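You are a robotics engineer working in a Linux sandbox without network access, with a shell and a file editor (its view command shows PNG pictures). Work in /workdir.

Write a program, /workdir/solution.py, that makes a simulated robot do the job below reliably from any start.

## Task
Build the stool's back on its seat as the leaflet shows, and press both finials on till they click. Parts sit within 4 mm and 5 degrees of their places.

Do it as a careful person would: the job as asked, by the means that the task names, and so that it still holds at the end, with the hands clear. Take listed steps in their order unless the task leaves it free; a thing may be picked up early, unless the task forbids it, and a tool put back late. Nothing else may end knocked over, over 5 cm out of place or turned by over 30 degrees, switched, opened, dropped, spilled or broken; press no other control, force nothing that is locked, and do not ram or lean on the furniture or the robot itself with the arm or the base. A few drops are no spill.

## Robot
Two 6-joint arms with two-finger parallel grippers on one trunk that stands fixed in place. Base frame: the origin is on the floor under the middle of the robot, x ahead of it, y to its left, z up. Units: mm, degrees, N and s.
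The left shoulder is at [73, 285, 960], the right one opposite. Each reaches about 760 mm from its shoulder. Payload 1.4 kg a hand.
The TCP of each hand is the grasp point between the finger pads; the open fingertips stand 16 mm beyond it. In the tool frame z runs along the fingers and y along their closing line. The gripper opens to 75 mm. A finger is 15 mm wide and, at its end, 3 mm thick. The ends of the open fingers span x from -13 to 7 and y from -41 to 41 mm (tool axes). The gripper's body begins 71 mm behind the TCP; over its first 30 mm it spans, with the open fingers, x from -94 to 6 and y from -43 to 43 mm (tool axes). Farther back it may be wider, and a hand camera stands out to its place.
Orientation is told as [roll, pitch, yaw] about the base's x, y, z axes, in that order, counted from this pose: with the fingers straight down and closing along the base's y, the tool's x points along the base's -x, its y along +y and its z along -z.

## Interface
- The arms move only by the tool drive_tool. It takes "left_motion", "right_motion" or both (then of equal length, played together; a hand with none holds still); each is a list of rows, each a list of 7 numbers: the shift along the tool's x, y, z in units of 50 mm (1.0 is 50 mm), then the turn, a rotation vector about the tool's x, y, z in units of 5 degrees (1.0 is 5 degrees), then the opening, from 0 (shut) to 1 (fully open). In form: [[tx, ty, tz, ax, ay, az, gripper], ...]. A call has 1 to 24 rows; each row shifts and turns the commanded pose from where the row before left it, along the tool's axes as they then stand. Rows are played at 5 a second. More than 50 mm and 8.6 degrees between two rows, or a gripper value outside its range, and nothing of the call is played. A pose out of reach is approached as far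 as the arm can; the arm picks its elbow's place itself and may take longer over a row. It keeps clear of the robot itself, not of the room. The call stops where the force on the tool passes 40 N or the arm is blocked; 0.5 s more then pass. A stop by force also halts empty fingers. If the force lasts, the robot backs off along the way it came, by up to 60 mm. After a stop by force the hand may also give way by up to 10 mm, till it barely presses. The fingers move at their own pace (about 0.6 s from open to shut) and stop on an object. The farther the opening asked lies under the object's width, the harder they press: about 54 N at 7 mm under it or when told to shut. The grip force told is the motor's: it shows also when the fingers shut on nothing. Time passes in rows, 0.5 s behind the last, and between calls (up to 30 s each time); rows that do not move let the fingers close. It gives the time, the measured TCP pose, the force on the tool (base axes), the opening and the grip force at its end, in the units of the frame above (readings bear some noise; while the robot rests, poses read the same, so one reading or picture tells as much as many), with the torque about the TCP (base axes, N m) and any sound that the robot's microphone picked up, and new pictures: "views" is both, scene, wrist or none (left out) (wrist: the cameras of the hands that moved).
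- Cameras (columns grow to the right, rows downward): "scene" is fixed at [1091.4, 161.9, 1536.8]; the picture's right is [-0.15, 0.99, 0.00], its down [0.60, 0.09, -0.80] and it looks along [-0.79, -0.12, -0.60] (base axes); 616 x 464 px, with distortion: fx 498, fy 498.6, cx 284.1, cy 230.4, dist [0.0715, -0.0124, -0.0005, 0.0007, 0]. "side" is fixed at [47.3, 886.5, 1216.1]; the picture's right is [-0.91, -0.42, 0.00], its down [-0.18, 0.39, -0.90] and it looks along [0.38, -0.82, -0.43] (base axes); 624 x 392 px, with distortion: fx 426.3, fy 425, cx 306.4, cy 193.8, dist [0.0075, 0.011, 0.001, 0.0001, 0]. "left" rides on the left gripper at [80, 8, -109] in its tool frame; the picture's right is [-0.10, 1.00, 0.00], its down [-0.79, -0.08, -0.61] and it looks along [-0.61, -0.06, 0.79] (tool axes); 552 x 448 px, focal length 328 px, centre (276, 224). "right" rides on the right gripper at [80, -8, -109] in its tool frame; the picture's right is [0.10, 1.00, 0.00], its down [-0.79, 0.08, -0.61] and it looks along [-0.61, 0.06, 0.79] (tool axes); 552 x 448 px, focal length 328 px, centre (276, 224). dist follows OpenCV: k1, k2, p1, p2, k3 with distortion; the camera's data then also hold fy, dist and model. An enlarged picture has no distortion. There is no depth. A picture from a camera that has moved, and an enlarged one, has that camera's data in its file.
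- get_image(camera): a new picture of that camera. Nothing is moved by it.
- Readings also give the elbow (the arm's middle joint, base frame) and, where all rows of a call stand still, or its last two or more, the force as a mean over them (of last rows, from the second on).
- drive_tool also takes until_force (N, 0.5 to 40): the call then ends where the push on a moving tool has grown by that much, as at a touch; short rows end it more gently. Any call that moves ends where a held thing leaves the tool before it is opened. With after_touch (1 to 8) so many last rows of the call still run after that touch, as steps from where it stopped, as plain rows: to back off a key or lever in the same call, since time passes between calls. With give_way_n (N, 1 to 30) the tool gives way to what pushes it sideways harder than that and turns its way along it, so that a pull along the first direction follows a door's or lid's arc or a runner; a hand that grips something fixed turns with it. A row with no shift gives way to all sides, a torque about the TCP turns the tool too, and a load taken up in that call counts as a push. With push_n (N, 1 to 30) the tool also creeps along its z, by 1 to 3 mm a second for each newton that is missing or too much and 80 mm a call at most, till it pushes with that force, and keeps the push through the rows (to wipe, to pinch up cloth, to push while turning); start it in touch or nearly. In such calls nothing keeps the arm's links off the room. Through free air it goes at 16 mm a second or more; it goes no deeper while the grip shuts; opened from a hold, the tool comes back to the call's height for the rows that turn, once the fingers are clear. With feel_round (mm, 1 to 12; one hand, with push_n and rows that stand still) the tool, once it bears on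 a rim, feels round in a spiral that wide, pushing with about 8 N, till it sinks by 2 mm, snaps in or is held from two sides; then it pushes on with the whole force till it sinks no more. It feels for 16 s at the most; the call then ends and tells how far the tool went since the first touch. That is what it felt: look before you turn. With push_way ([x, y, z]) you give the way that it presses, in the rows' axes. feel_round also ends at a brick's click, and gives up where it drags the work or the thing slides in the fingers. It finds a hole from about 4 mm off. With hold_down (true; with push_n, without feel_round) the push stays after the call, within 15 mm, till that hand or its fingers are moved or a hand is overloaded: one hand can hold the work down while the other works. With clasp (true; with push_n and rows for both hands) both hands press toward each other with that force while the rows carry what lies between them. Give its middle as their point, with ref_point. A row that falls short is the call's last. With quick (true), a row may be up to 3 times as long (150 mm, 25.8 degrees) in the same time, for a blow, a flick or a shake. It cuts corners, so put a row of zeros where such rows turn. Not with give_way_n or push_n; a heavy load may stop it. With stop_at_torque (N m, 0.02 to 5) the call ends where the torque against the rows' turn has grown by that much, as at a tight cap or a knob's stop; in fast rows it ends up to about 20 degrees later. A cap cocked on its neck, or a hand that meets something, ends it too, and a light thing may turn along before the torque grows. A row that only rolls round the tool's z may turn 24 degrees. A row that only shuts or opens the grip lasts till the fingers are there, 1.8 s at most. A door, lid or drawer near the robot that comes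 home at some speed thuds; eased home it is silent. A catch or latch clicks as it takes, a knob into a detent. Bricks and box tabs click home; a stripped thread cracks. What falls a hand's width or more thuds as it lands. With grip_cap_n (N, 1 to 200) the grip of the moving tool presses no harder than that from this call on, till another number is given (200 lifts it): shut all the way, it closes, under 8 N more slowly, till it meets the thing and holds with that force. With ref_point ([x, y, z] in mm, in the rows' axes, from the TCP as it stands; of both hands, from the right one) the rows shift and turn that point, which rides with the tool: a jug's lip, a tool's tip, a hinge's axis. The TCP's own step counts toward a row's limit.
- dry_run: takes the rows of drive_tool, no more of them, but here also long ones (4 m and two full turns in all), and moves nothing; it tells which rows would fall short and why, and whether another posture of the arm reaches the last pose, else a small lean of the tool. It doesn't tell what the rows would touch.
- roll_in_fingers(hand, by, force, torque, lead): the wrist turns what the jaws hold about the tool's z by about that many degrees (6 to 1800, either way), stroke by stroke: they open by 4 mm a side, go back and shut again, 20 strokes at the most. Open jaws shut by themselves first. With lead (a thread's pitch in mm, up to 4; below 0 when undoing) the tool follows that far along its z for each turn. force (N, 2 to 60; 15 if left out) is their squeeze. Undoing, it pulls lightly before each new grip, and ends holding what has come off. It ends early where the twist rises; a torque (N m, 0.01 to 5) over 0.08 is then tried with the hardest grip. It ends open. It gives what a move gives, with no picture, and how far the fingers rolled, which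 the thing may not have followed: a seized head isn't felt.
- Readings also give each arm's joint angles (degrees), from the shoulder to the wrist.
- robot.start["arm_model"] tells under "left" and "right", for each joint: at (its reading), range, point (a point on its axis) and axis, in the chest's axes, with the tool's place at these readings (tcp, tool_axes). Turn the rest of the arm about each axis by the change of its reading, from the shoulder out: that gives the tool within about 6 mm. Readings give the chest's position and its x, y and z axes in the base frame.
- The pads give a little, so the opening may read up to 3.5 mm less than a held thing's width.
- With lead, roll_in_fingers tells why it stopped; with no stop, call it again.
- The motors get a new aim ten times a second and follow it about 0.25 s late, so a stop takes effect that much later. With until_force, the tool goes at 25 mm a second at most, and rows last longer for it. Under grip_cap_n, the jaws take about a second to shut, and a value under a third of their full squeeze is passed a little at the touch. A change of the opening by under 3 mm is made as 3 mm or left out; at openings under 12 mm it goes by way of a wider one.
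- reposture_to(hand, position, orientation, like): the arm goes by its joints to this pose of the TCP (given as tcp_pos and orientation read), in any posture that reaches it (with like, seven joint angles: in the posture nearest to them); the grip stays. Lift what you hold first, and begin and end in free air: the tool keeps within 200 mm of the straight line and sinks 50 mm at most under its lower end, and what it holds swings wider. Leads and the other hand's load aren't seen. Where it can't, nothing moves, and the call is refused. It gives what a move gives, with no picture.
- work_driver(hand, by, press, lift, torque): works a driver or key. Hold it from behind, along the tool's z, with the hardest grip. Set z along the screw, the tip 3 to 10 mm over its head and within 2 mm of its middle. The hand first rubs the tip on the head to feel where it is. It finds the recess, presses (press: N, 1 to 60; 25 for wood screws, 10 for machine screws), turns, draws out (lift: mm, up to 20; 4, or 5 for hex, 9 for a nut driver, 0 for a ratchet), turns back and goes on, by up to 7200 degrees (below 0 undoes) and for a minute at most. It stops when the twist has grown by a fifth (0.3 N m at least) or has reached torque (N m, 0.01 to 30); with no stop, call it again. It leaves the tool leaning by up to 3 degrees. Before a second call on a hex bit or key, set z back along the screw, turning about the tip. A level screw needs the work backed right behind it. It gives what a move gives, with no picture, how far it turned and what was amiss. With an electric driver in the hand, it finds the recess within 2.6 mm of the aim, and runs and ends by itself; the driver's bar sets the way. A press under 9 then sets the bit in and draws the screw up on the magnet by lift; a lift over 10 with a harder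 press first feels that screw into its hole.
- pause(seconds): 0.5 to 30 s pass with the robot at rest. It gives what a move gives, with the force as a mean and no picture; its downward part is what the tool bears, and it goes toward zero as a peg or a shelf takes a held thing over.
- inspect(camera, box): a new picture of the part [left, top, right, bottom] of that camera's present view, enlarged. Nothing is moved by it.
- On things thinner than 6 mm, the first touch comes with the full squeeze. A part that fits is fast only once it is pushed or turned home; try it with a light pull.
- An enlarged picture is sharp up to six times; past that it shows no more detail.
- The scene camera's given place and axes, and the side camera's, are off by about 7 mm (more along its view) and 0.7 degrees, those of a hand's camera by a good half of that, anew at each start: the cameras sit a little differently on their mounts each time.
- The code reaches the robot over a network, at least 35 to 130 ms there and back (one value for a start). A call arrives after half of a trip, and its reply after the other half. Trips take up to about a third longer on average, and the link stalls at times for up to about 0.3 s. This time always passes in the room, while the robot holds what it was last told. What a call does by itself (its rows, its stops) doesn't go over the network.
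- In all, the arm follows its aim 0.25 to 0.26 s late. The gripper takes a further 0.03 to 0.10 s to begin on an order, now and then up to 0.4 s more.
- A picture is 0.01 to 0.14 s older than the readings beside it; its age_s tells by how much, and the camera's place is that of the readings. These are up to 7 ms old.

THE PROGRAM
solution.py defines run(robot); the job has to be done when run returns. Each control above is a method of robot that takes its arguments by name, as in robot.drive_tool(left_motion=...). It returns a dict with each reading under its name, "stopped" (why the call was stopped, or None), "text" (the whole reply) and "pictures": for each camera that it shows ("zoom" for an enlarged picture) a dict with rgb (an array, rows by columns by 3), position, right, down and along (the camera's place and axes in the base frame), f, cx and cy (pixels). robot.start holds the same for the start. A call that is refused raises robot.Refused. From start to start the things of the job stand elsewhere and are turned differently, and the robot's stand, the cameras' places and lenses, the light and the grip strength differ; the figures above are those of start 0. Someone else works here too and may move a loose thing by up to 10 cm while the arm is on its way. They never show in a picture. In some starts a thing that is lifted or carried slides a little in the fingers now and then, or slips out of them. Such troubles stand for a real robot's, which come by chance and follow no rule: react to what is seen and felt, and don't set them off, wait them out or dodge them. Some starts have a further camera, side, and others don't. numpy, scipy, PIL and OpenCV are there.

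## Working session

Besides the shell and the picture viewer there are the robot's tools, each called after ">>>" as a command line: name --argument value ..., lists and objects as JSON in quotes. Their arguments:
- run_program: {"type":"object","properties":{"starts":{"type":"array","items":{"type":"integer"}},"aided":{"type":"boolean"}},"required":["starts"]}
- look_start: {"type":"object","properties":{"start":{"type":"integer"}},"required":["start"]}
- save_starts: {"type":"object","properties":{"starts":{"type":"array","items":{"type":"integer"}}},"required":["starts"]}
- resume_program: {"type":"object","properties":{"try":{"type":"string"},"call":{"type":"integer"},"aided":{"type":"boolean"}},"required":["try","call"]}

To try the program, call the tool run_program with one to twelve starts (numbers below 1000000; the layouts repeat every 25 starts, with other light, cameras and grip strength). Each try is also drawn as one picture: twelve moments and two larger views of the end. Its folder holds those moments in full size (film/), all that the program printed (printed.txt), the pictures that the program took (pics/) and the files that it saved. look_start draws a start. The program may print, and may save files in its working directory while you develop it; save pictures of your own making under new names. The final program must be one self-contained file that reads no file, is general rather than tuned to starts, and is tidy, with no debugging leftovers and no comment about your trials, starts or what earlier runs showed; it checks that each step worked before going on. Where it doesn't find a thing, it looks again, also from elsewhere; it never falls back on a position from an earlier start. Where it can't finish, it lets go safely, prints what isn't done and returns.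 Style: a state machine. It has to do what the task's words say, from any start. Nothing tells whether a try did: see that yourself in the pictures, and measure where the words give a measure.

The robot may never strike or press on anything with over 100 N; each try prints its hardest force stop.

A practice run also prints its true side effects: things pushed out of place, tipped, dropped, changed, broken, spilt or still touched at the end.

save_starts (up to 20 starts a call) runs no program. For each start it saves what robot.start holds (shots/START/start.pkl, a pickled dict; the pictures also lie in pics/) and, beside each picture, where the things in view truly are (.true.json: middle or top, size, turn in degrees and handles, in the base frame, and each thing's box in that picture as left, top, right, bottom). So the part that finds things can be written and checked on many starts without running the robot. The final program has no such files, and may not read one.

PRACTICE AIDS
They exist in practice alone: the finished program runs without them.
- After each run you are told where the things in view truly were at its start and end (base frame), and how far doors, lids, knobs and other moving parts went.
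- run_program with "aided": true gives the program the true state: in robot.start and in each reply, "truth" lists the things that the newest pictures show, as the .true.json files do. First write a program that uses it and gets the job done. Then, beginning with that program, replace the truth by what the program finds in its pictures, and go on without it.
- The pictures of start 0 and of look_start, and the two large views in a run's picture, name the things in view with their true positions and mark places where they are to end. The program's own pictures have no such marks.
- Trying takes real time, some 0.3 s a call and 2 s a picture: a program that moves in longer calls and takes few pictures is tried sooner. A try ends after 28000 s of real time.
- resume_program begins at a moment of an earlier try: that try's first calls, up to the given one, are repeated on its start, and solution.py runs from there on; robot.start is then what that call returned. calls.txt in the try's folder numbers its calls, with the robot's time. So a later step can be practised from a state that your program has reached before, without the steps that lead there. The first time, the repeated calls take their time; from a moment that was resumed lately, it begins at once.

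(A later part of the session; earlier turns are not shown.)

```bash
cd /workdir; cat src/c_parts.py
```

```text
# ------------------------------------------------------------------------------------------- parts

class Part:
    """A kind of part. Its shape is points on its edges, each with the normals of the two faces that meet there."""

    def __init__(self, name, tint, edges, balls):
        self.name, self.tint, self.edges, self.balls = name, tint, np.array(edges, float), np.array(balls, float)
        self.middle = self.balls[:, :3].mean(0)
        self.turned, self.width, self.weight = False, 0.0, 0.0
        self.light_grip = 200                 # the grip in which it is lowered into place
        self.lying = np.eye(4)                # its pose when it lies on a top with its middle over the origin
        self.probes = np.zeros((0, 7))        # centre, radius and direction of slices, for a quick search
        self.grasps = np.zeros((0, 4, 4))     # tool poses in the part's frame
        self.grasp_costs, self.last_grasp_costs = np.zeros(0), np.zeros(0)

    def outline(self, eye):
        """The edge points on the outline as seen from eye (in the part's frame), and their outward normals."""
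        points, *faces = np.moveaxis(self.edges, 1, 0)
        first, second = ((normals * (eye - points)).sum(1) for normals in faces)
        normals = faces[0] * abs(second)[:, None] + faces[1] * abs(first)[:, None]
        points, normals = points[first * second < 0], unit(normals[first * second < 0])
        if self is FINIAL:  # its collar may be in line with its ball
            free = norm(np.cross(self.middle - points, unit(eye - points))) > 13.8
            points, normals = points[free], normals[free]
        return points, normals

    def lay(self, pitch, height):
        turned = frame(turn=[0, pitch, 0])
        self.lying = frame(-at(turned, self.middle) * [1, 1, 0] + height * UP) @ turned

    def allow(self, grasps, costs, last_costs):
        """Keeps the grasps in which the part is clear of the palm and the camera."""
        body = moved_balls(grasps, hand_balls(self.width)[2 * len(FINGER_SHAPE):])
        clear = (ball_distance(body[..., :3], [self.balls]) - body[..., 3]).min(-1) > 0
        self.grasps, self.grasp_costs, self.last_grasp_costs = grasps[clear], costs[clear], last_costs[clear]

    def twins(self, pose, rolls=(0,)):
        """The poses that look the same as this one and are worth trying for a grasp."""
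        if not self.turned:
            return pose[None]
        if not 35 < lean(pose) < 145:
            return pose @ spun(np.arange(0, 360, 7.5))
        return pose @ spun(bearing(pose[2, :3]) + np.add.outer([0, 180], rolls).ravel())


def combinations(*choices):
    return [grid.ravel() for grid in np.meshgrid(*choices)]


def turned_part(name, profile, spacing):
    """A part turned on a lathe, from its heights and radii; the origin is the middle of its lower end."""
    profile = np.array(profile, float)
    corners = np.vstack([[0, 0], profile, [profile[-1, 0], 0]])
    faces = unit(np.diff(corners, axis=0)) * [1, -1]

    def normal(face, angle):
        return face[0] * heading(angle) + face[1] * UP

    edges = []
    for start, end, face in zip(corners[:-1], corners[1:], faces):
        count = round(norm(end - start) / spacing) * (face[0] > 0.3)
        for height, radius in start + np.outer((np.arange(count) + 0.5) / max(count, 1), end - start):
            edges += [(radius * heading(a) + height * UP, normal(face, a - 5), normal(face, a + 5))
                      for a in np.arange(0, 360, 10)]
    for (height, radius), below, above in zip(profile, faces[:-1], faces[1:]):
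        if below[0] * above[1] > below[1] * above[0]:
            edges += [(radius * heading(a) + height * UP, normal(below, a), normal(above, a))
                      for a in np.linspace(0, 360, int(2 * np.pi * radius / 1.5), endpoint=False)]
    widest = profile[:, 1].max()
    heights = np.linspace(profile[0, 1], profile[-1, 0] - profile[-1, 1], int(profile[-1, 0] / widest) + 1)
    balls = [[0, 0, height, np.interp(height + np.array([-4, 0, 4]), *profile.T).max()] for height in heights]
    part = Part(name, "pale", edges, balls)
    part.turned = True
    return part


def make_peg(name, profile, width, belly):
    part = turned_part(name, profile, 4.5)
    part.width, part.light_grip = width, 4
    part.lay(90, width / 2)
    part.probes = np.array([np.r_[ball, way * UP] for ball in part.balls[::2] for way in (1, -1)])
    heights, depths, tilts = combinations([belly, belly + 30], [0, 9], np.arange(-86, 87, 4))
    costs = (heights > belly) * 3.0 + depths / 4
    part.allow(hand_pose(np.outer(heights, UP), 0, tilts) @ frame(np.outer(-depths, UP)), costs,
               np.where((tilts > 45) & (tilts < 80), ((tilts - 56) / 7) ** 2, np.inf))
    return part


def make_finial():
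    ball = [(22 - 15 * np.cos(angle), 15 * np.sin(angle)) for angle in np.radians(np.arange(40, 175, 12))]
    part = turned_part("finial", [(0, 11), (4, 11), (8, 8.5)] + ball, 3.0)
    part.tint = "glossy"
    part.width, part.middle, part.balls = 30.0, 22 * UP, np.array([[0, 0, 22, 15], [0, 0, 7, 10.0]])
    part.lay(79, 10.8)
    part.probes = np.array([np.r_[part.balls[0], way] for way in np.vstack([heading(np.arange(0, 360, 45)), UP, -UP])])
    across, last = np.arange(-180, 180, 5), np.arange(0, 41, 5)
    styles = np.array([(tilt, 4) for tilt in (-34, -24, -10, 5, 20, 35, 45, 48, 51)]
                      + [(51, 7), (43, 9), (46, 9), (49, 9), (44, 12), (46, 12)])
    yaws, numbers = combinations(np.arange(0, 360, 12), range(len(styles)))
    tilts, depths = styles[numbers].T
    askew = inverse(part.lying) @ hand_pose(15 * UP, yaws, tilts) @ frame(np.outer(-depths, UP))
    part.allow(np.vstack([hand_pose(part.middle, 0, np.r_[last, across]) @ frame(-4 * UP), askew]),
               np.r_[0 * last, 0 * across, depths / 2 + 8 * np.sin(np.radians(yaws)) ** 2],
               np.r_[((last - 10) / 12) ** 2, np.full(len(across) + len(yaws), np.inf)])
    return part


def make_rail(inner=117.0, outer=147.0, span=75.0, height=32.0):
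    """The origin is the middle of its arc, level with its underside."""
    edges, levels = [], np.arange(2, height, 4)
    for radius, out in ((inner, -1), (outer, 1)):
        for a in np.linspace(-span, span, 51):
            edges += [(radius * heading(a) + z * UP, out * heading(a), up * UP) for z, up in ((0, -1), (height, 1))]
            edges += [(radius * heading(a) + z * UP, out * heading(a - 1.5), out * heading(a + 1.5))
                      for z in levels if out > 0]
    for a in (-span, span):
        end = heading(a + np.sign(a) * 90)
        edges += [(radius * heading(a) + z * UP, end, up * UP)
                  for radius in np.arange(inner + 2, outer, 3) for z, up in ((0, -1), (height, 1))]
        edges += [(radius * heading(a) + z * UP, end, out * heading(a))
                  for radius, out in ((inner, -1), (outer, 1)) for z in np.arange(1.5, height, 3)]
    angles = np.linspace(6 - span, span - 6, 19)
    part = Part("rail", "brown", edges, np.c_[132 * heading(angles) + height / 2 * UP, np.full(19, 18.0)])
    part.width, part.middle, part.weight = outer - inner, np.array([88.6, 0, height / 2]), 2.0
    part.lay(0, 0)
    ends = [np.r_[ball[:3], 16, way * unit(ball[:3] * [1, 1, 0])] for ball in part.balls[[0, -1]] for way in (1, -1)]
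    sides = [np.r_[ball[:3], 20, heading(a + way)] for ball, a in zip(part.balls, angles) for way in (90, -90)]
    part.probes = np.array(2 * ends + sides + 2 * ends)
    angles, ways, tilts = combinations(np.arange(-50, 51, 5), [90, -90], np.arange(-20, 46, 5))
    part.allow(hand_pose(132 * heading(angles) + 20 * UP, angles + ways, tilts), (angles / 25) ** 2, (tilts / 40) ** 2)
    return part


def joined(pieces):
    """Parts in their places, as one shape."""
    edges = [part.edges @ pose[:3, :3].T + np.outer([1, 0, 0], place(pose)) for part, pose in pieces]
    return Part("group", pieces[0][0].tint, np.vstack(edges), np.vstack([moved_balls(pose, part.balls) for part, pose in pieces]))


SPINDLE = make_peg("spindle", [(0, 6), (24, 6), (52, 8.5), (68, 8.5), (144, 5), (158, 5), (164, 2.75)], 17, 64)
POST = make_peg("post", [(0, 8), (20, 8), (20, 12), (36, 12), (42.5, 9.5), (59, 12), (88, 12), (134, 9.5), (142, 13),
                         (150, 13), (150, 8), (180, 8), (183, 6.5), (183, 5), (191, 5), (194, 3.5)], 24, 72)
FINIAL, RAIL = make_finial(), make_rail()
PIN = turned_part("pin", [(0, 8), (3, 6.5), (3, 5), (11, 5), (14, 3.5)], 1.0)  # what the rail leaves free of a post
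WORK_AREA = np.array([[-230.0, -610], [350, 600]])
RACK_TOP, RACK_FLOOR, RACK_RIM = -3.0, -23.0, 25.0
PLAIN, SURE, CERTAIN = 0.35, 0.55, 0.8  # shares of its outline at which a part counts as seen


def edge_scores(view, part, poses, points, normals, reach):
    """How well the picture shows an edge of this part at each point, for each pose; and where it is too dark."""
    local = (inverse(view.camera) @ poses).astype(np.float32)
    spots = apply(local, points.astype(np.float32))
    turned = normals.astype(np.float32) @ local[:, :3, :3].transpose(0, 2, 1)
    tangents = spots[..., :2] / np.maximum(spots[..., 2:], 1)
    pixels, outward = tangents * view.focal + view.centre, unit(turned[..., :2] - tangents * turned[..., 2:])
    deep, inner, outer, far = (view.sample(view.layer(part.tint), pixels + way * outward)
                               for way in (-reach - 1.5, -reach, reach, reach + 1.5))
    step = np.log((inner[..., :3] + 12) / (outer[..., :3] + 12))
    mean = step.mean(-1, keepdims=True)
    contrast = np.sqrt(0.3 * mean[..., 0] ** 2 + 1.5 * ((step - mean) ** 2).sum(-1))
    fading = np.clip((deep[..., 3] - far[..., 3]) / 0.3, -1, 1)
    scores = np.minimum(deep[..., 3] / 0.3, 1) * (0.7 * contrast / (contrast + 0.15) + 0.3 * fading)
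    dark = (deep[..., 0] < 45) & (deep[..., 3] < 0.15)
    return np.where(dark, 0.25, scores), dark


def fit(part, views, pose, spread, about=None, rounds=20):
    """The pose near this one whose outline the views show best, and the share of the outline that they show.

    spread is the doubt in shift and turn along the axes of the frame about.
    """
    about = frame(at(pose, part.middle)) if about is None else about
    spread = np.array(spread, float)

    def posed(changes):
        return about @ frame(changes[:, :3] * spread[:3], changes[:, 3:] * spread[3:]) @ inverse(about) @ pose

    def outlines(best):
        for view in views:
            points, normals = part.outline(place(inverse(best) @ view.camera))
            shown = view.shows(apply(best, points))
            if shown.sum() > 5:
                yield view, points[shown], normals[shown]

    def ranked(changes, shown, reach):
        poses, worth = posed(changes), -0.25 * (changes ** 2).sum(1)
        for view, points, normals in shown:
            worth += edge_scores(view, part, poses, points, normals, reach)[0].sum(1)
        return changes[np.argsort(-worth)]

    trials = np.vstack([np.zeros(6), 1.2 * CHANCE.normal(size=(60 * rounds, 6))]) * (spread > 0)
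    lines = (np.eye(6)[spread > 0, None] * np.linspace(-1, 1, 17)[:, None] ** 3).reshape(-1, 6) * 2
    for number, reach in enumerate(np.geomspace(3.5, 1.0, rounds)):
        if number % 4 == 0:
            shown = list(outlines(posed(trials[:1])[0]))
        elite = ranked(trials, shown, reach)[:max(12, 40 - 2 * number)]
        a, b, c = elite[CHANCE.integers(len(elite), size=(3, 110))]
        noise = CHANCE.normal(size=a.shape) * (CHANCE.random(a.shape) < 0.35) * 0.6 * 0.85 ** number * (spread > 0)
        trials = np.vstack([elite, a + CHANCE.uniform(0, 0.9, (len(a), 1)) * (b - c) + noise]
                           + [elite[0] + lines] * (number % 3 == 1))
    best = posed(trials[:4].mean(0)[None])
    results = [edge_scores(view, part, best, points, normals, 1.5) for view, points, normals in outlines(best[0])]
    good = sum((scores > 0.38).sum() for scores, _ in results)
    return best[0], good / (sum((1 - 0.7 * dark).sum() for _, dark in results) + 5)


def peaks(image, least, apart):
    """The local maxima of an image that reach least, highest first."""
    tops = np.argwhere((image >= least) & (image == cv2.dilate(image, np.ones((apart, apart)))))
    return [tuple(top) for top in tops[np.argsort(-image[tuple(tops.T)])]]


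def find_pegs(views, low, high):
    """The spindles and posts that stand in the rack between two corners, as part and pose."""
    columns = []
    for height in np.arange(12, 130, 13):
        plans = [view.plan(view.layer("pale"), low, high, height, 2.0) for view in views]
        pale = [np.where(plan[..., 0] < 40, 0.5, np.minimum(plan[..., 3] / 0.6, 1)) for plan, _ in plans]
        columns.append(np.prod(np.array(pale) + 0.05, 0) ** (1.5 / len(views)))
    standing, points = cv2.GaussianBlur(np.mean(columns, 0).astype(np.float32), (0, 0), 1.5), plans[0][1]
    feet = [frame(np.r_[points[spot][:2], RACK_FLOOR]) for spot in peaks(standing, 0.5, 19)[:14]]
    pegs = []
    for part, count, least in ((POST, 2, SURE), (SPINDLE, 6, PLAIN)):
        fits = [fit(part, views, foot, [3, 3, 1, 0.8, 0.8, 0], rounds=10) for foot in feet]
        best = [k for k in np.argsort([-quality for _, quality in fits])[:count] if fits[k][1] > least]
        pegs += [(part, frame(np.r_[at(fits[k][0], part.middle)[:2], RACK_FLOOR])) for k in best]
        feet = [foot for k, foot in enumerate(feet) if k not in best]
    return pegs


def find_red_blocks(views, low, high, step=3.0):
    """The corners of the red things on the table (the rack and the seat's stops), the largest first."""
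    votes = []
    for view in views:
        (red, points), (pale, _) = (view.plan(view.layer(tint), low, high, -9.0, step) for tint in ("red", "pale"))
        votes.append(np.where((red[..., 3] < 0.5) & ((red[..., 0] < 75) | (pale[..., 3] > 0.5)), 0, 2 * red[..., 3] - 1))
    red = cv2.GaussianBlur(np.sum(votes, 0).astype(np.float32), (0, 0), 1.0) > 0.4
    _, _, stats, _ = cv2.connectedComponentsWithStats(cv2.morphologyEx(red.astype(np.uint8), cv2.MORPH_OPEN, np.ones((3, 3))))
    return [(points[top, left, :2], points[top + rows - 1, left + columns - 1, :2])
            for left, top, columns, rows, area in sorted(stats[1:], key=lambda row: -row[4]) if area * step ** 2 > 300]


def share_shown(part, view, pose):
    if not view.frames(at(pose, part.middle)[None])[0]:
        return 0.0
    return view.shows(apply(pose, part.outline(place(inverse(pose) @ view.camera))[0][::3])).mean()


def likely_poses(part, view, low, high):
    """Poses in which the part might lie on a top between two corners, and how well their slices match the view."""
    step = 8.0 if part is RAIL else 4.0
    x, y = combinations(np.arange(low[0], high[0], step), np.arange(low[1], high[1], step))
    spots = np.c_[x, y, 0 * x]
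    spots[:, 2] = view.space.ground(spots)
    turns = spun(np.arange(0, 360, 360 if part is FINIAL else 8)) @ part.lying
    eye, (red, _, _, likeness) = place(view.camera), cv2.split(view.layer(part.tint))
    if part.turned:
        likeness *= np.clip(4 * (red / (cv2.blur(red, (61, 61)) + 1) - 0.7), 0, 1)
    for ball in [ball for name, balls in view.space.things.items() if name not in view.ignore for ball in balls]:
        if view.frames(ball[None, :3])[0]:
            radius = (ball[3] + 5) * view.focal / norm(ball[:3] - eye) + 2
            cv2.circle(likeness, view.pixels(ball[None, :3])[0].astype(int).tolist(), int(radius), 0, -1)
    core = apply(turns, part.probes[[len(part.probes) // 2], :3])[:, 0]
    likely = np.nonzero(view.sample(likeness, view.pixels(spots + core[:, None])) > 0.3)
    poses, scores = frame(spots[likely[1]]) @ turns[likely[0]], []
    for some in np.array_split(poses, len(poses) // 2000 + 1):
        centres = apply(some, part.probes[:, :3])
        across = unit(np.cross(part.probes[:, 4:] @ some[:, :3, :3].transpose(0, 2, 1), centres - eye))
        inner, outer = (view.sample(likeness, view.pixels(centres + across * reach[:, None]))
                        for reach in (0.5 * part.probes[:, 3], part.probes[:, 3] + 5))
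        scores.append(np.minimum(inner - outer, 0.5).mean(1))
    scores = np.concatenate(scores)
    poses, scores = poses[scores > 0.05], scores[scores > 0.05]
    free = view.space.gap(moved_balls(poses, part.balls), view.ignore) > -8
    return poses[free], scores[free]


def find_lying(part, views, low, high):
    """Poses in which the views agree that this part lies on a top, with their quality, the best first."""
    tables = [likely_poses(part, view, low, high) for view in views]
    middles = [at(poses, part.middle) for poses, _ in tables]
    guesses = []
    for (poses, scores), own in zip(tables, middles):
        left = scores.copy()
        for _ in range(5):
            if left.max(initial=0) < 0.15:
                break
            pose, middle = poses[left.argmax()], own[left.argmax()]
            left[norm(own - middle) < 25] = 0
            opinions = [(others[norm(theirs - middle) < 14].max(initial=0), norm(place(view.camera) - middle), view)
                        for view, (_, others), theirs in zip(views, tables, middles) if share_shown(part, view, pose) > 0.7]
            if opinions:
                support = sum(score for score, _, _ in opinions) / (len(opinions) + 0.3)
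                guesses.append((support, pose, max(opinions, key=lambda opinion: opinion[0] - opinion[1] / 2000)[2]))
    found = []
    for support, pose, view in sorted(guesses, key=lambda guess: -guess[0]):
        if support > 0.12 and len(found) < 4 and all(norm(at(pose, part.middle) - at(other, part.middle)) > 25 for other, _ in found):
            found.append(settle(part, [view], pose, rounds=10))
    return sorted((pair for pair in found if pair[1] > SURE), key=lambda pair: -pair[1])


def settle(part, views, pose, rounds=20):
    """Fits a part that rests near this pose. It has no quality off the bench, mostly hidden or inside another thing."""
    pose, quality = fit_resting(part, views, pose, rounds)
    middle, balls, view = at(pose, part.middle)[:2], moved_balls(pose, part.balls), views[0]
    others = [thing for name, thing in view.space.things.items() if name not in view.ignore and part.turned]
    return pose, quality * ((WORK_AREA[0] < middle).all() and (middle < WORK_AREA[1]).all()
                            and max(share_shown(part, view, pose) for view in views) > 0.5
                            and (ball_distance(balls[:, :3], others) - balls[:, 3]).min() > -7)


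def fit_resting(part, views, pose, rounds):
    """A peg may lie either way round; with two views, a peg or the rail may also lean on something."""
    middle, leaning = at(pose, part.middle), len(views) > 1
    about = frame(middle) @ spun(bearing(pose[:3, 2]))
    if part is FINIAL:
        return fit_finial(views, pose, rounds)
    if part is RAIL:
        level, quality = fit(part, views, pose, [6, 6, 1, 0.3, 0.3, 7], frame(place(pose)), rounds + 4)
        if quality > 0.88 or not leaning:
            return level, quality
        tilted = fit(part, views, level, [8, 8, 12, 8, 8, 5], rounds=rounds + 12)
        return tilted if tilted[1] > quality + 0.05 else (level, quality)
    if lean(pose) < 35:
        return fit(part, views, pose, [3, 3, 2, 1, 1, 0], rounds=rounds)
    return max((fit(part, views, about @ spun(yaw) @ inverse(about) @ pose, [8, 4, 2 + 6 * leaning, 0, 1.5 + 5 * leaning, 5],
                    about, rounds) for yaw in (0, 180)), key=lambda trial: trial[1])


POSTURES = np.concatenate([spun(np.linspace(0, 360, int(30 * np.sin(np.radians(tilt))) + 1, endpoint=False))
                           @ frame(turn=[0, tilt, 0]) for tilt in np.r_[0, np.linspace(79, 180, 8)]])


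def match_postures(view, middle, reach=16, half=28):
    """How well the view shows a finial in each of the POSTURES near middle, and where its ball then is."""
    eye = place(view.camera)
    axes = eye_pose(eye, middle, 0, 0)[:3, :3]
    offsets = np.stack(np.meshgrid(*[np.arange(-half - reach, half + reach + 1.0)] * 2), -1)
    points = middle + offsets @ axes[:, :2].T
    red, _, _, likeness = cv2.split(view.sample(view.layer(FINIAL.tint), view.pixels(points)))
    shown = view.shows(points[::3, ::3].reshape(-1, 3)).reshape(len(points[::3]), -1).astype(np.float32)
    telling = cv2.resize(shown, red.shape) * np.clip((red - 30) / 25, 0, 1)
    wood, light = np.clip((likeness - 0.58) / 0.2, -1, 1) * telling - 0.15, np.log(red + 12)

    def shape(pose, rings, angles=np.arange(0, 360, 20)):
        """The filled outline of rings round the finial's axis, each given by its height and radius."""
        rim = np.vstack([height * UP + radius * heading(angles) - FINIAL.middle for height, radius in rings])
        rim = rim @ pose[:3, :3].T @ axes
        rim = cv2.convexHull((16 * (rim[:, :2] / (1 + rim[:, 2:] / norm(middle - eye)) + half)).astype(np.int32))
        return cv2.fillConvexPoly(np.zeros((2 * half + 1,) * 2, np.uint8), rim, 255, cv2.LINE_AA, 4) / np.float32(255)

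    def mean_light(mask):
        return cv2.matchTemplate(light, mask / mask.sum(), cv2.TM_CCORR)

    ball = np.clip(15.3 - norm(offsets[reach:-reach, reach:-reach]), 0, 1).astype(np.float32)
    scores, middles = [], []
    for pose in POSTURES:
        match = cv2.matchTemplate(wood, np.maximum(ball, shape(pose, [(0, 10.5), (4, 10.5), (11, 8.5)])), cv2.TM_CCORR)
        facing = pose[:3, 2] @ axes[:, 2] - 0.2
        if facing > 0:  # then its bore shows, darker than all sides of its underside
            sides = [mean_light(shape(pose, [(0, 7), (0, 9)], side + np.array([-25, 0, 25]))) for side in (0, 90, 180, 270)]
            match += 80 * facing * np.clip((np.min(sides, 0) - mean_light(shape(pose, [(0, 3.5)]))) / 0.2 - 0.5, -1, 1)
        row, column = np.unravel_index(match.argmax(), match.shape)
        scores.append(match.max())
        middles.append(points[row + half, column + half])
    return np.array(scores), np.array(middles)


def fit_finial(views, pose, rounds):
    """A finial stands or lies, and may rarely rest on its ball; it may have rolled since it had this pose."""
    middle, tilts = at(pose, FINIAL.middle), lean(POSTURES)
    views = [view for view in views if share_shown(FINIAL, view, pose) > 0.6] or views
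    matches = [match_postures(view, middle) for view in views]
    best = np.argmax(sum(scores for scores, _ in matches) - 25 * (tilts > 80))
    height = middle[2] + 7 * (int(tilts[best] < 35) - int(lean(pose) < 35))
    fits = []
    for view, (_, middles) in zip(views, matches):
        sight = middles[best] - place(view.camera)
        spot = middles[best] + sight * (height - middles[best, 2]) / sight[2]
        fits.append(fit(FINIAL, [view], frame(spot) @ POSTURES[best] @ frame(-FINIAL.middle), [1.2, 1.2, 0, 0, 0, 3], rounds=rounds))
    return max(fits, key=lambda pair: pair[1])[0], np.mean([quality for _, quality in fits])
```

```bash
cd /workdir; cat src/d_bench.py src/e_plan.py
```

```text
# ------------------------------------------------------------------------------------------- bench

ARC_MIDDLE = np.array([95.0, 0, 0])
PARKED = np.array([-12.0, -12, 100, 62, 90, 0])
FIXTURES = {
    "table": box([-600, -1200, TABLE - 100], [900, 1200, TABLE]),
    "seat": box([-146, -161, TABLE], [30, 161, 0], 25),
    "seat's round": box([-161, -161, TABLE], [161, 161, 0], 161),
    "leaflet": box([212, 110, TABLE], [500, 560, 240]),
}


class Bench:
    """The two arms, their cameras and what is known to stand round them."""

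    def __init__(self, robot):
        self.robot = robot
        self.arms = self.left, self.right = Arm(robot, "left"), Arm(robot, "right")
        self.space = Space(self.arms)
        self.space.boxes["unseen"] = box([-600, -1200, TABLE - 100], [900, 1200, 165])

    def other(self, arm):
        return self.right if arm is self.left else self.left

    def nearest_first(self, point):
        return sorted(self.arms, key=lambda arm: norm(arm.foot - point))

    def picture(self, arm, around=None, ignore=()):
        """A new view; with around, enlarged to show those points."""
        if around is None:
            picture = self.robot.get_image(camera=arm.name)["pictures"][arm.name]
        else:
            pixels = rays(arm.pose @ arm.lens(), around) * FOCAL + PICTURE / 2
            size = PICTURE * np.clip(((np.ptp(pixels, axis=0) + 50) / PICTURE).max(), 0.25, 1)
            low = np.clip((pixels.min(0) + pixels.max(0) - size) / 2, 0, PICTURE - size)
            picture = self.robot.inspect(camera=arm.name, box=[int(edge) for edge in (*low, *low + size)])["pictures"]["zoom"]
        return View(arm, picture, self.space, ignore)

    def park(self, arm):
        if abs(arm.joints - PARKED).max() > 5:
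            arm.sweep(self.space.route(arm, PARKED))

    def travel(self, arm, pose):
        """Takes the hand to a pose; the other arm makes way first where it has to."""
        goal, other = arm.solve(pose), self.other(arm)
        if room(goal) < 1:
            raise Trouble(f"the {arm.name} arm cannot reach the place")
        balls = arm.balls(np.linspace(arm.joints, goal, 12)[4:])
        if (ball_distance(balls[..., :3], [other.balls(other.joints)], 100.0) - balls[..., 3]).min() < 45:
            self.park(other)
        try:
            waypoints = self.space.route(arm, goal)
        except Trouble:
            self.park(other)
            waypoints = self.space.route(arm, goal)
        arm.sweep(waypoints)

    def go_look(self, arm, target, azimuth, elevation, distance, roll=0.0, above=16.0, see=None, ignore=()):
        """Brings the camera near the wanted place, where it is free and sees the points see; False if it cannot."""
        changes = CHANCE.normal(size=(400, 5)) * np.linspace(0, 1.8, 400)[:, None]
        wanted = np.array([azimuth, elevation, distance, roll, above])
        azimuth, elevation, distance, roll, above = (wanted + changes * [14, 7, 0.12 * distance, 12, 2.0]).T
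        elevation = np.radians(np.minimum(elevation, 86))[:, None]
        eyes = target + distance[:, None] * (np.cos(elevation) * heading(azimuth) + np.sin(elevation) * UP)
        joints = arm.solve(eye_pose(eyes, target, roll, above) @ inverse(arm.lens()))
        good = np.flatnonzero(room(joints) > 7)
        good = good[self.space.clearance(arm, joints[good]) > 25][:150]
        costs = (changes[good] ** 2).sum(1)
        if see is not None and len(good):
            costs -= 60 * self.space.in_sight(eyes[good], see, [self.other(arm).screen()], ignore).mean(1)
        for goal in joints[good[np.argsort(costs)][:3]]:
            try:
                waypoints = self.space.route(arm, goal)
            except Trouble:
                continue
            arm.sweep(waypoints)
            return True
        return False

    def look_down(self, target, turn=0.0, elevation=60, distance=330, **options):
        """A view of a point by the nearer arm that can take one, from that arm's side turned by turn; or None."""
        for arm, scale in product(self.nearest_first(target), (1, 1.35)):
            other = self.other(arm)
            if norm((place(other.pose) - target)[:2]) < 260:
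                self.park(other)
            arm.opening = FULL_OPENING
            if self.go_look(arm, target, bearing(arm.foot - target) + arm.side * turn, elevation, scale * distance, **options):
                return self.picture(arm, ignore=options.get("ignore", ()))
        return None

    def find_seat(self):
        """Finds the arc of holes and makes it the frame of all places."""
        arm = self.left
        for target in [(70, 0, 0), (70, 140, 0), (70, -140, 0), (200, 0, 0), (-30, 0, 0)]:
            if not self.go_look(arm, np.array(target, float), 170, 53, 420):
                continue
            view = self.picture(arm)
            arc = find_arc(view)
            if arc is None:
                continue
            for each in self.arms:
                each.expected[SHIFT] = at(inverse(arc), SHOULDERS[each.name] - FIRST_LOOK)
                each.expected[0] = -each.side * turn_of(arc)[2]
                each.spread[0], each.spread[SHIFT] = 5, 35
                each.error, each.doubt = each.expected.copy(), np.diag(each.spread ** 2)
            if register(view, least=6):
                self.space.boxes = dict(FIXTURES)
                self.space.boxes["unseen left"] = box([-200, 230, TABLE], [900, 1200, 120])
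                self.space.boxes["unseen right"] = box([-200, -1200, TABLE], [900, -215, 175])
                return view
            for each in self.arms:
                each.error[SHIFT], each.error[0] = SHOULDERS[each.name] - FIRST_LOOK, 0
        raise Trouble("the seat's holes were not found")

    def learn_arm(self, arm):
        """Looks at the holes from several sides, to learn the arm's errors and the camera's place and tint."""
        home, views = bearing(arm.foot - ARC_MIDDLE), []
        for azimuth, elevation, distance, roll in [
                (0, 55, 380, 0), (-28, 45, 330, 25), (25, 40, 330, -25), (0, 55, 290, 35), (-8, 22, 260, 0),
                (-35, 30, 270, -20), (15, 50, 300, 0), (-15, 35, 300, 10), (0, 45, 350, -15)]:
            if len(views) < 5 and self.go_look(arm, ARC_MIDDLE, home + arm.side * azimuth, elevation, distance, roll):
                view = self.picture(arm)
                views += [view] if register(view, least=5) else []
        if len(views) < 4:
            raise Trouble(f"the {arm.name} arm's errors could not be learnt")
        arm.white, close_views = table_white(views), []
        for azimuth in (0, 20, -20, 35):
            if self.go_look(arm, np.zeros(3), home + azimuth, 48, 250, above=6):
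                close_views.append(self.picture(arm))
                shift = find_fingertips(close_views)
                if shift is not None:
                    arm.expected[LENS_SHIFT], arm.spread[LENS_SHIFT] = shift, [0.7, 0.4, 0.9]
                    calibrate(arm, 3)
                    register(close_views[-1])
                    arm.learnt = True
                    return views + close_views
        raise Trouble(f"the {arm.name} fingertips were not found")

    def survey(self, views):
        """Maps the rack and the seat's stops and adds to the views; returns the pegs in the rack as part and pose."""
        for x, y, elevation in [(20, 350, 58), (-110, -340, 74), (40, -340, 60), (220, -300, 54)]:
            views += filter(None, [self.look_down(np.array([x, y, TABLE]), 0, elevation, 450, above=19)])
        blocks = find_red_blocks(views, *WORK_AREA)
        if not blocks or (blocks[0][1] - blocks[0][0]).min() < 90:
            raise Trouble("the rack was not found")
        middle, rack_views = np.r_[np.mean(blocks[0], 0), 40], []
        for turn in (-15, 35, -52):
            rack_views += filter(None, [self.look_down(middle, turn, 50, 400, above=17)])
        if len(rack_views) < 2:
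            raise Trouble("the rack could not be looked at")
        views += rack_views
        for number, (low, high) in enumerate(find_red_blocks(views, *WORK_AREA)):
            self.space.boxes[f"block {number}"] = box([*low, TABLE], [*high, -12 if number else RACK_TOP])
        low, high, _ = self.space.boxes["block 0"]
        pegs = find_pegs(rack_views, low - 10, high + 10)
        feet = np.array([place(pose)[:2] for _, pose in pegs])
        if len(pegs) > 5:  # they tell the rack's place better than its outline does
            self.space.boxes["block 0"] = box([*feet.min(0) - RACK_RIM, TABLE], [*feet.max(0) + RACK_RIM, RACK_TOP])
        return pegs


# ---------------------------------------------------------------------------------------- planning

SPARE = 26.0      # how much wider than a part the fingers open
LIFT = 45.0


class Goal:
    """A place in the finished back.

    Its part first meets the others at entry above it; the points marks must be in line by then. The mates
    are shapes that stand in place before it, each with the doubt about its pose.
    """

    def __init__(self, name, part, origin, entry, tolerance=1.2, marks=((0, 0, 0),), mates=()):
        self.name, self.part, self.pose = name, part, frame(origin)
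        self.entry, self.tolerance, self.marks, self.mates = entry, tolerance, np.array(marks, float), mates

    def holds(self, pose):
        """Whether a part with this pose sits in this place."""
        misses = apply(pose, self.marks) - apply(self.pose, self.marks)
        return norm(misses[:, :2]).max() < 9 and abs(misses[:, 2].mean()) < 3.8 and lean(pose) < 4.5


POST_HOLES = {"left": 7, "right": 0}
PEG_GOALS = {hole: Goal(f"spindle {hole}", SPINDLE, HOLES[hole] - 20 * UP, 20) for hole in range(6, 0, -1)}
PEG_GOALS.update({hole: Goal(f"{side} post", POST, HOLES[hole] - 20 * UP, 20) for side, hole in POST_HOLES.items()})
ALL_PEGS = joined([(goal.part, goal.pose) for goal in PEG_GOALS.values()])
RAIL_GOAL = Goal("rail", RAIL, 130 * UP, 44, 2.2, HOLES[[0, 7]], [(ALL_PEGS, [2, 2, 1.5, 0.25, 0.25, 0.25])])
FINIAL_GOALS = [Goal(f"{side} finial", FINIAL, HOLES[hole] + 162 * UP, 12,
                     mates=[(ALL_PEGS, [2, 2, 0.8, 0.25, 0.25, 0.25]),
                            (joined([(PIN, frame(HOLES[hole] + 160 * UP))]), [1.5, 1.5, 0.5, 0, 0, 0])])
                for side, hole in POST_HOLES.items()]
GOALS = [*PEG_GOALS.values(), RAIL_GOAL, *FINIAL_GOALS]
BUILT_BACK = {goal.name: moved_balls(goal.pose, goal.part.balls) for goal in GOALS if goal.part is not FINIAL}


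class Piece:
    """One of the parts on the bench, where it was last seen."""

    def __init__(self, name, part, pose):
        self.name, self.part, self.pose = name, part, pose
        self.fresh = False    # whether it has been seen closely since the last move
        self.guessed = False  # whether only a search has shown it so far

    @property
    def racked(self):
        return self.part in (SPINDLE, POST) and lean(self.pose) < 35 and norm(place(self.pose)) > 170


class Move:
    """One carry: an arm takes a piece with the hand at a pose and brings it to a stop or, with none, to the goal."""

    def __init__(self, cost, piece, goal, arm, hand, grasp, stop):
        self.cost, self.piece, self.goal, self.arm, self.stop = cost, piece, goal, arm, stop
        self.hand, self.grasp, self.failures = hand, grasp, 0


class Planner:
    """Chooses arms and grasps, and stops at which a part is put down and taken anew."""

    STOP_COST = 14.0

    def __init__(self, space):
        self.space = space

    def rate(self, arm, piece, poses, grasps, rise=LIFT):
        """For each pose of the piece and each grasp, the cost (infinite where it cannot be done) and the hand's pose."""
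        twins = [piece.part.twins(pose, (0, -12, 12) if len(poses) == 1 else (0,)) for pose in poses]
        hands = np.concatenate(twins)[:, None] @ grasps
        able = (abs(hands[..., 2, 1]) < 0.35) & (hands[..., 2, 2] < 0.1)
        joints = arm.solve(np.array([hands[able], frame(rise * UP) @ hands[able], hands[able] @ frame([0, 0, -BACK_OFF])]))
        rooms, gaps = room(joints).min(0), np.full(able.sum(), -99.0)
        gaps[rooms > 4] = self.space.clearance(arm, joints[:, rooms > 4], piece.part.width + SPARE,
                                               ignore=[piece.name, "left", "right"], laden=False).min(0)
        strain = ((joints[0, :, 4] - 90) / 40) ** 2 + ((20 - rooms).clip(0) / 6) ** 2 + ((14 - gaps).clip(0) / 4) ** 2
        strain += norm(place(hands[able]) - arm.foot) / 200 + 40 * (gaps < 2)
        for pose in arm.shunned:
            alike = (hands[able][:, :3, :3] * pose[:3, :3]).sum((1, 2)) > 1 + 2 * np.cos(np.radians(22))
            strain += 10 * alike * (norm(place(hands[able]) - place(pose)) < 35)
        costs = np.full(able.shape, np.inf)
        costs[able] = np.where(gaps > -6, strain + (hands[able][:, 2, 1] / 0.2) ** 2, np.inf)
        ends = np.cumsum([len(each) for each in twins])
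        best = np.array([first + costs[first:last].argmin(0) for first, last in zip(np.r_[0, ends], ends)])
        return costs[best, np.arange(len(grasps))], hands[best, np.arange(len(grasps))]

    def stops(self, piece):
        """Free places to put the piece down, and their costs: the rail beside the seat, the others on it."""
        part = piece.part
        if part is RAIL:
            x, y, yaws = combinations([-20, 15, 50], np.sign(at(piece.pose, part.middle)[1]) * np.array([335, 375]), range(0, 360, 15))
        elif part is FINIAL:
            x, y, yaws = combinations([-112, -70], [-105, -35, 35, 105], range(0, 360, 20))
        else:
            x, y, yaws = combinations([-40], [-55, 0, 55], range(0, 360, 20))
        poses = frame(np.c_[x, y, 0 * x + TABLE * (part is RAIL)]) @ spun(yaws) @ part.lying
        if part is FINIAL:
            poses = np.vstack([poses, frame(np.c_[x, y, 0 * x][yaws == 0])])
        gaps = self.space.gap(moved_balls(poses, part.balls), [piece.name])
        costs = ((45 - gaps).clip(0) / 15) ** 2
        if part is FINIAL:  # standing, it is best well clear of the back; lying, it may roll and is best clear of the edge
            costs += np.where(lean(poses) < 35, (place(poses)[:, 0] + 120) / 25, (norm(place(poses)) - 70) / 15)
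        return poses[gaps > 18], costs[gaps > 18]

    def best_move(self, piece, goal, with_stops):
        """The first move of the cheapest way to the goal; its cost is infinite where there is none."""
        part, arms, tables = piece.part, self.space.arms, []
        later = Planner(self.space.supposing(self.space.things | BUILT_BACK)) if part is FINIAL else self
        stops, stop_costs = later.stops(piece) if with_stops else (np.zeros((0, 4, 4)), np.zeros(0))
        for arm in arms:
            first, hands = self.rate(arm, piece, [piece.pose], part.grasps)
            last = later.rate(arm, piece, [goal.pose], part.grasps, goal.entry + 25)[0] + part.last_grasp_costs
            worth_trying = np.union1d(*(np.argsort(costs[0] + part.grasp_costs)[:30] for costs in (first, last)))
            if part.turned:
                worth_trying = np.union1d(worth_trying, np.flatnonzero(part.grasp_costs < 2.5))
            between = np.full((len(stops), len(part.grasps)), np.inf)
            if len(stops):
                between[:, worth_trying] = later.rate(arm, piece, stops, part.grasps[worth_trying])[0]
            taking = np.vstack([first, between]) + part.grasp_costs
            if part is FINIAL:  # it goes on its pin only after standing upright, which leaves no doubt about its axis
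                taking[np.ix_(lean(np.array([piece.pose, *stops])) > 35, np.isfinite(part.last_grasp_costs))] = np.inf
            tables.append((taking, np.vstack([between, last]), hands[0]))
        to_go = np.r_[np.full(len(stops), np.inf), 0]
        for _ in range(3):
            onward = [(taking[1:] + (putting + to_go[:, None]).min(0)).min(1) for taking, putting, _ in tables]
            to_go[:-1] = np.min(onward, 0) + stop_costs + self.STOP_COST
        totals = np.array([taking[0] + putting + to_go[:, None] for taking, putting, _ in tables])
        which, stop, grasp = np.unravel_index(totals.argmin(), totals.shape)
        return Move(totals.min(), piece, goal, arms[which], tables[which][2][grasp], part.grasps[grasp], [*stops, None][stop])

    def plan(self, pieces, goals):
        """The best next move for any of these pieces and goals, or None."""
        for with_stops, limit in ((False, 24), (True, np.inf)):
            move = min((self.best_move(piece, goal, with_stops) for piece in pieces for goal in goals), key=lambda move: move.cost)
            if move.cost < limit:
                return move
        return None

    def ease(self, piece):
        return min((self.rate(arm, piece, [piece.pose], piece.part.grasps)[0] + piece.part.grasp_costs).min()
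                   for arm in self.space.arms)

    def gets_shut_in(self, piece):
        """Whether the piece is easier to take now than with the rack empty and the back built."""
        return self.ease(piece) + 1.5 < Planner(self.space.supposing(BUILT_BACK)).ease(piece)
```

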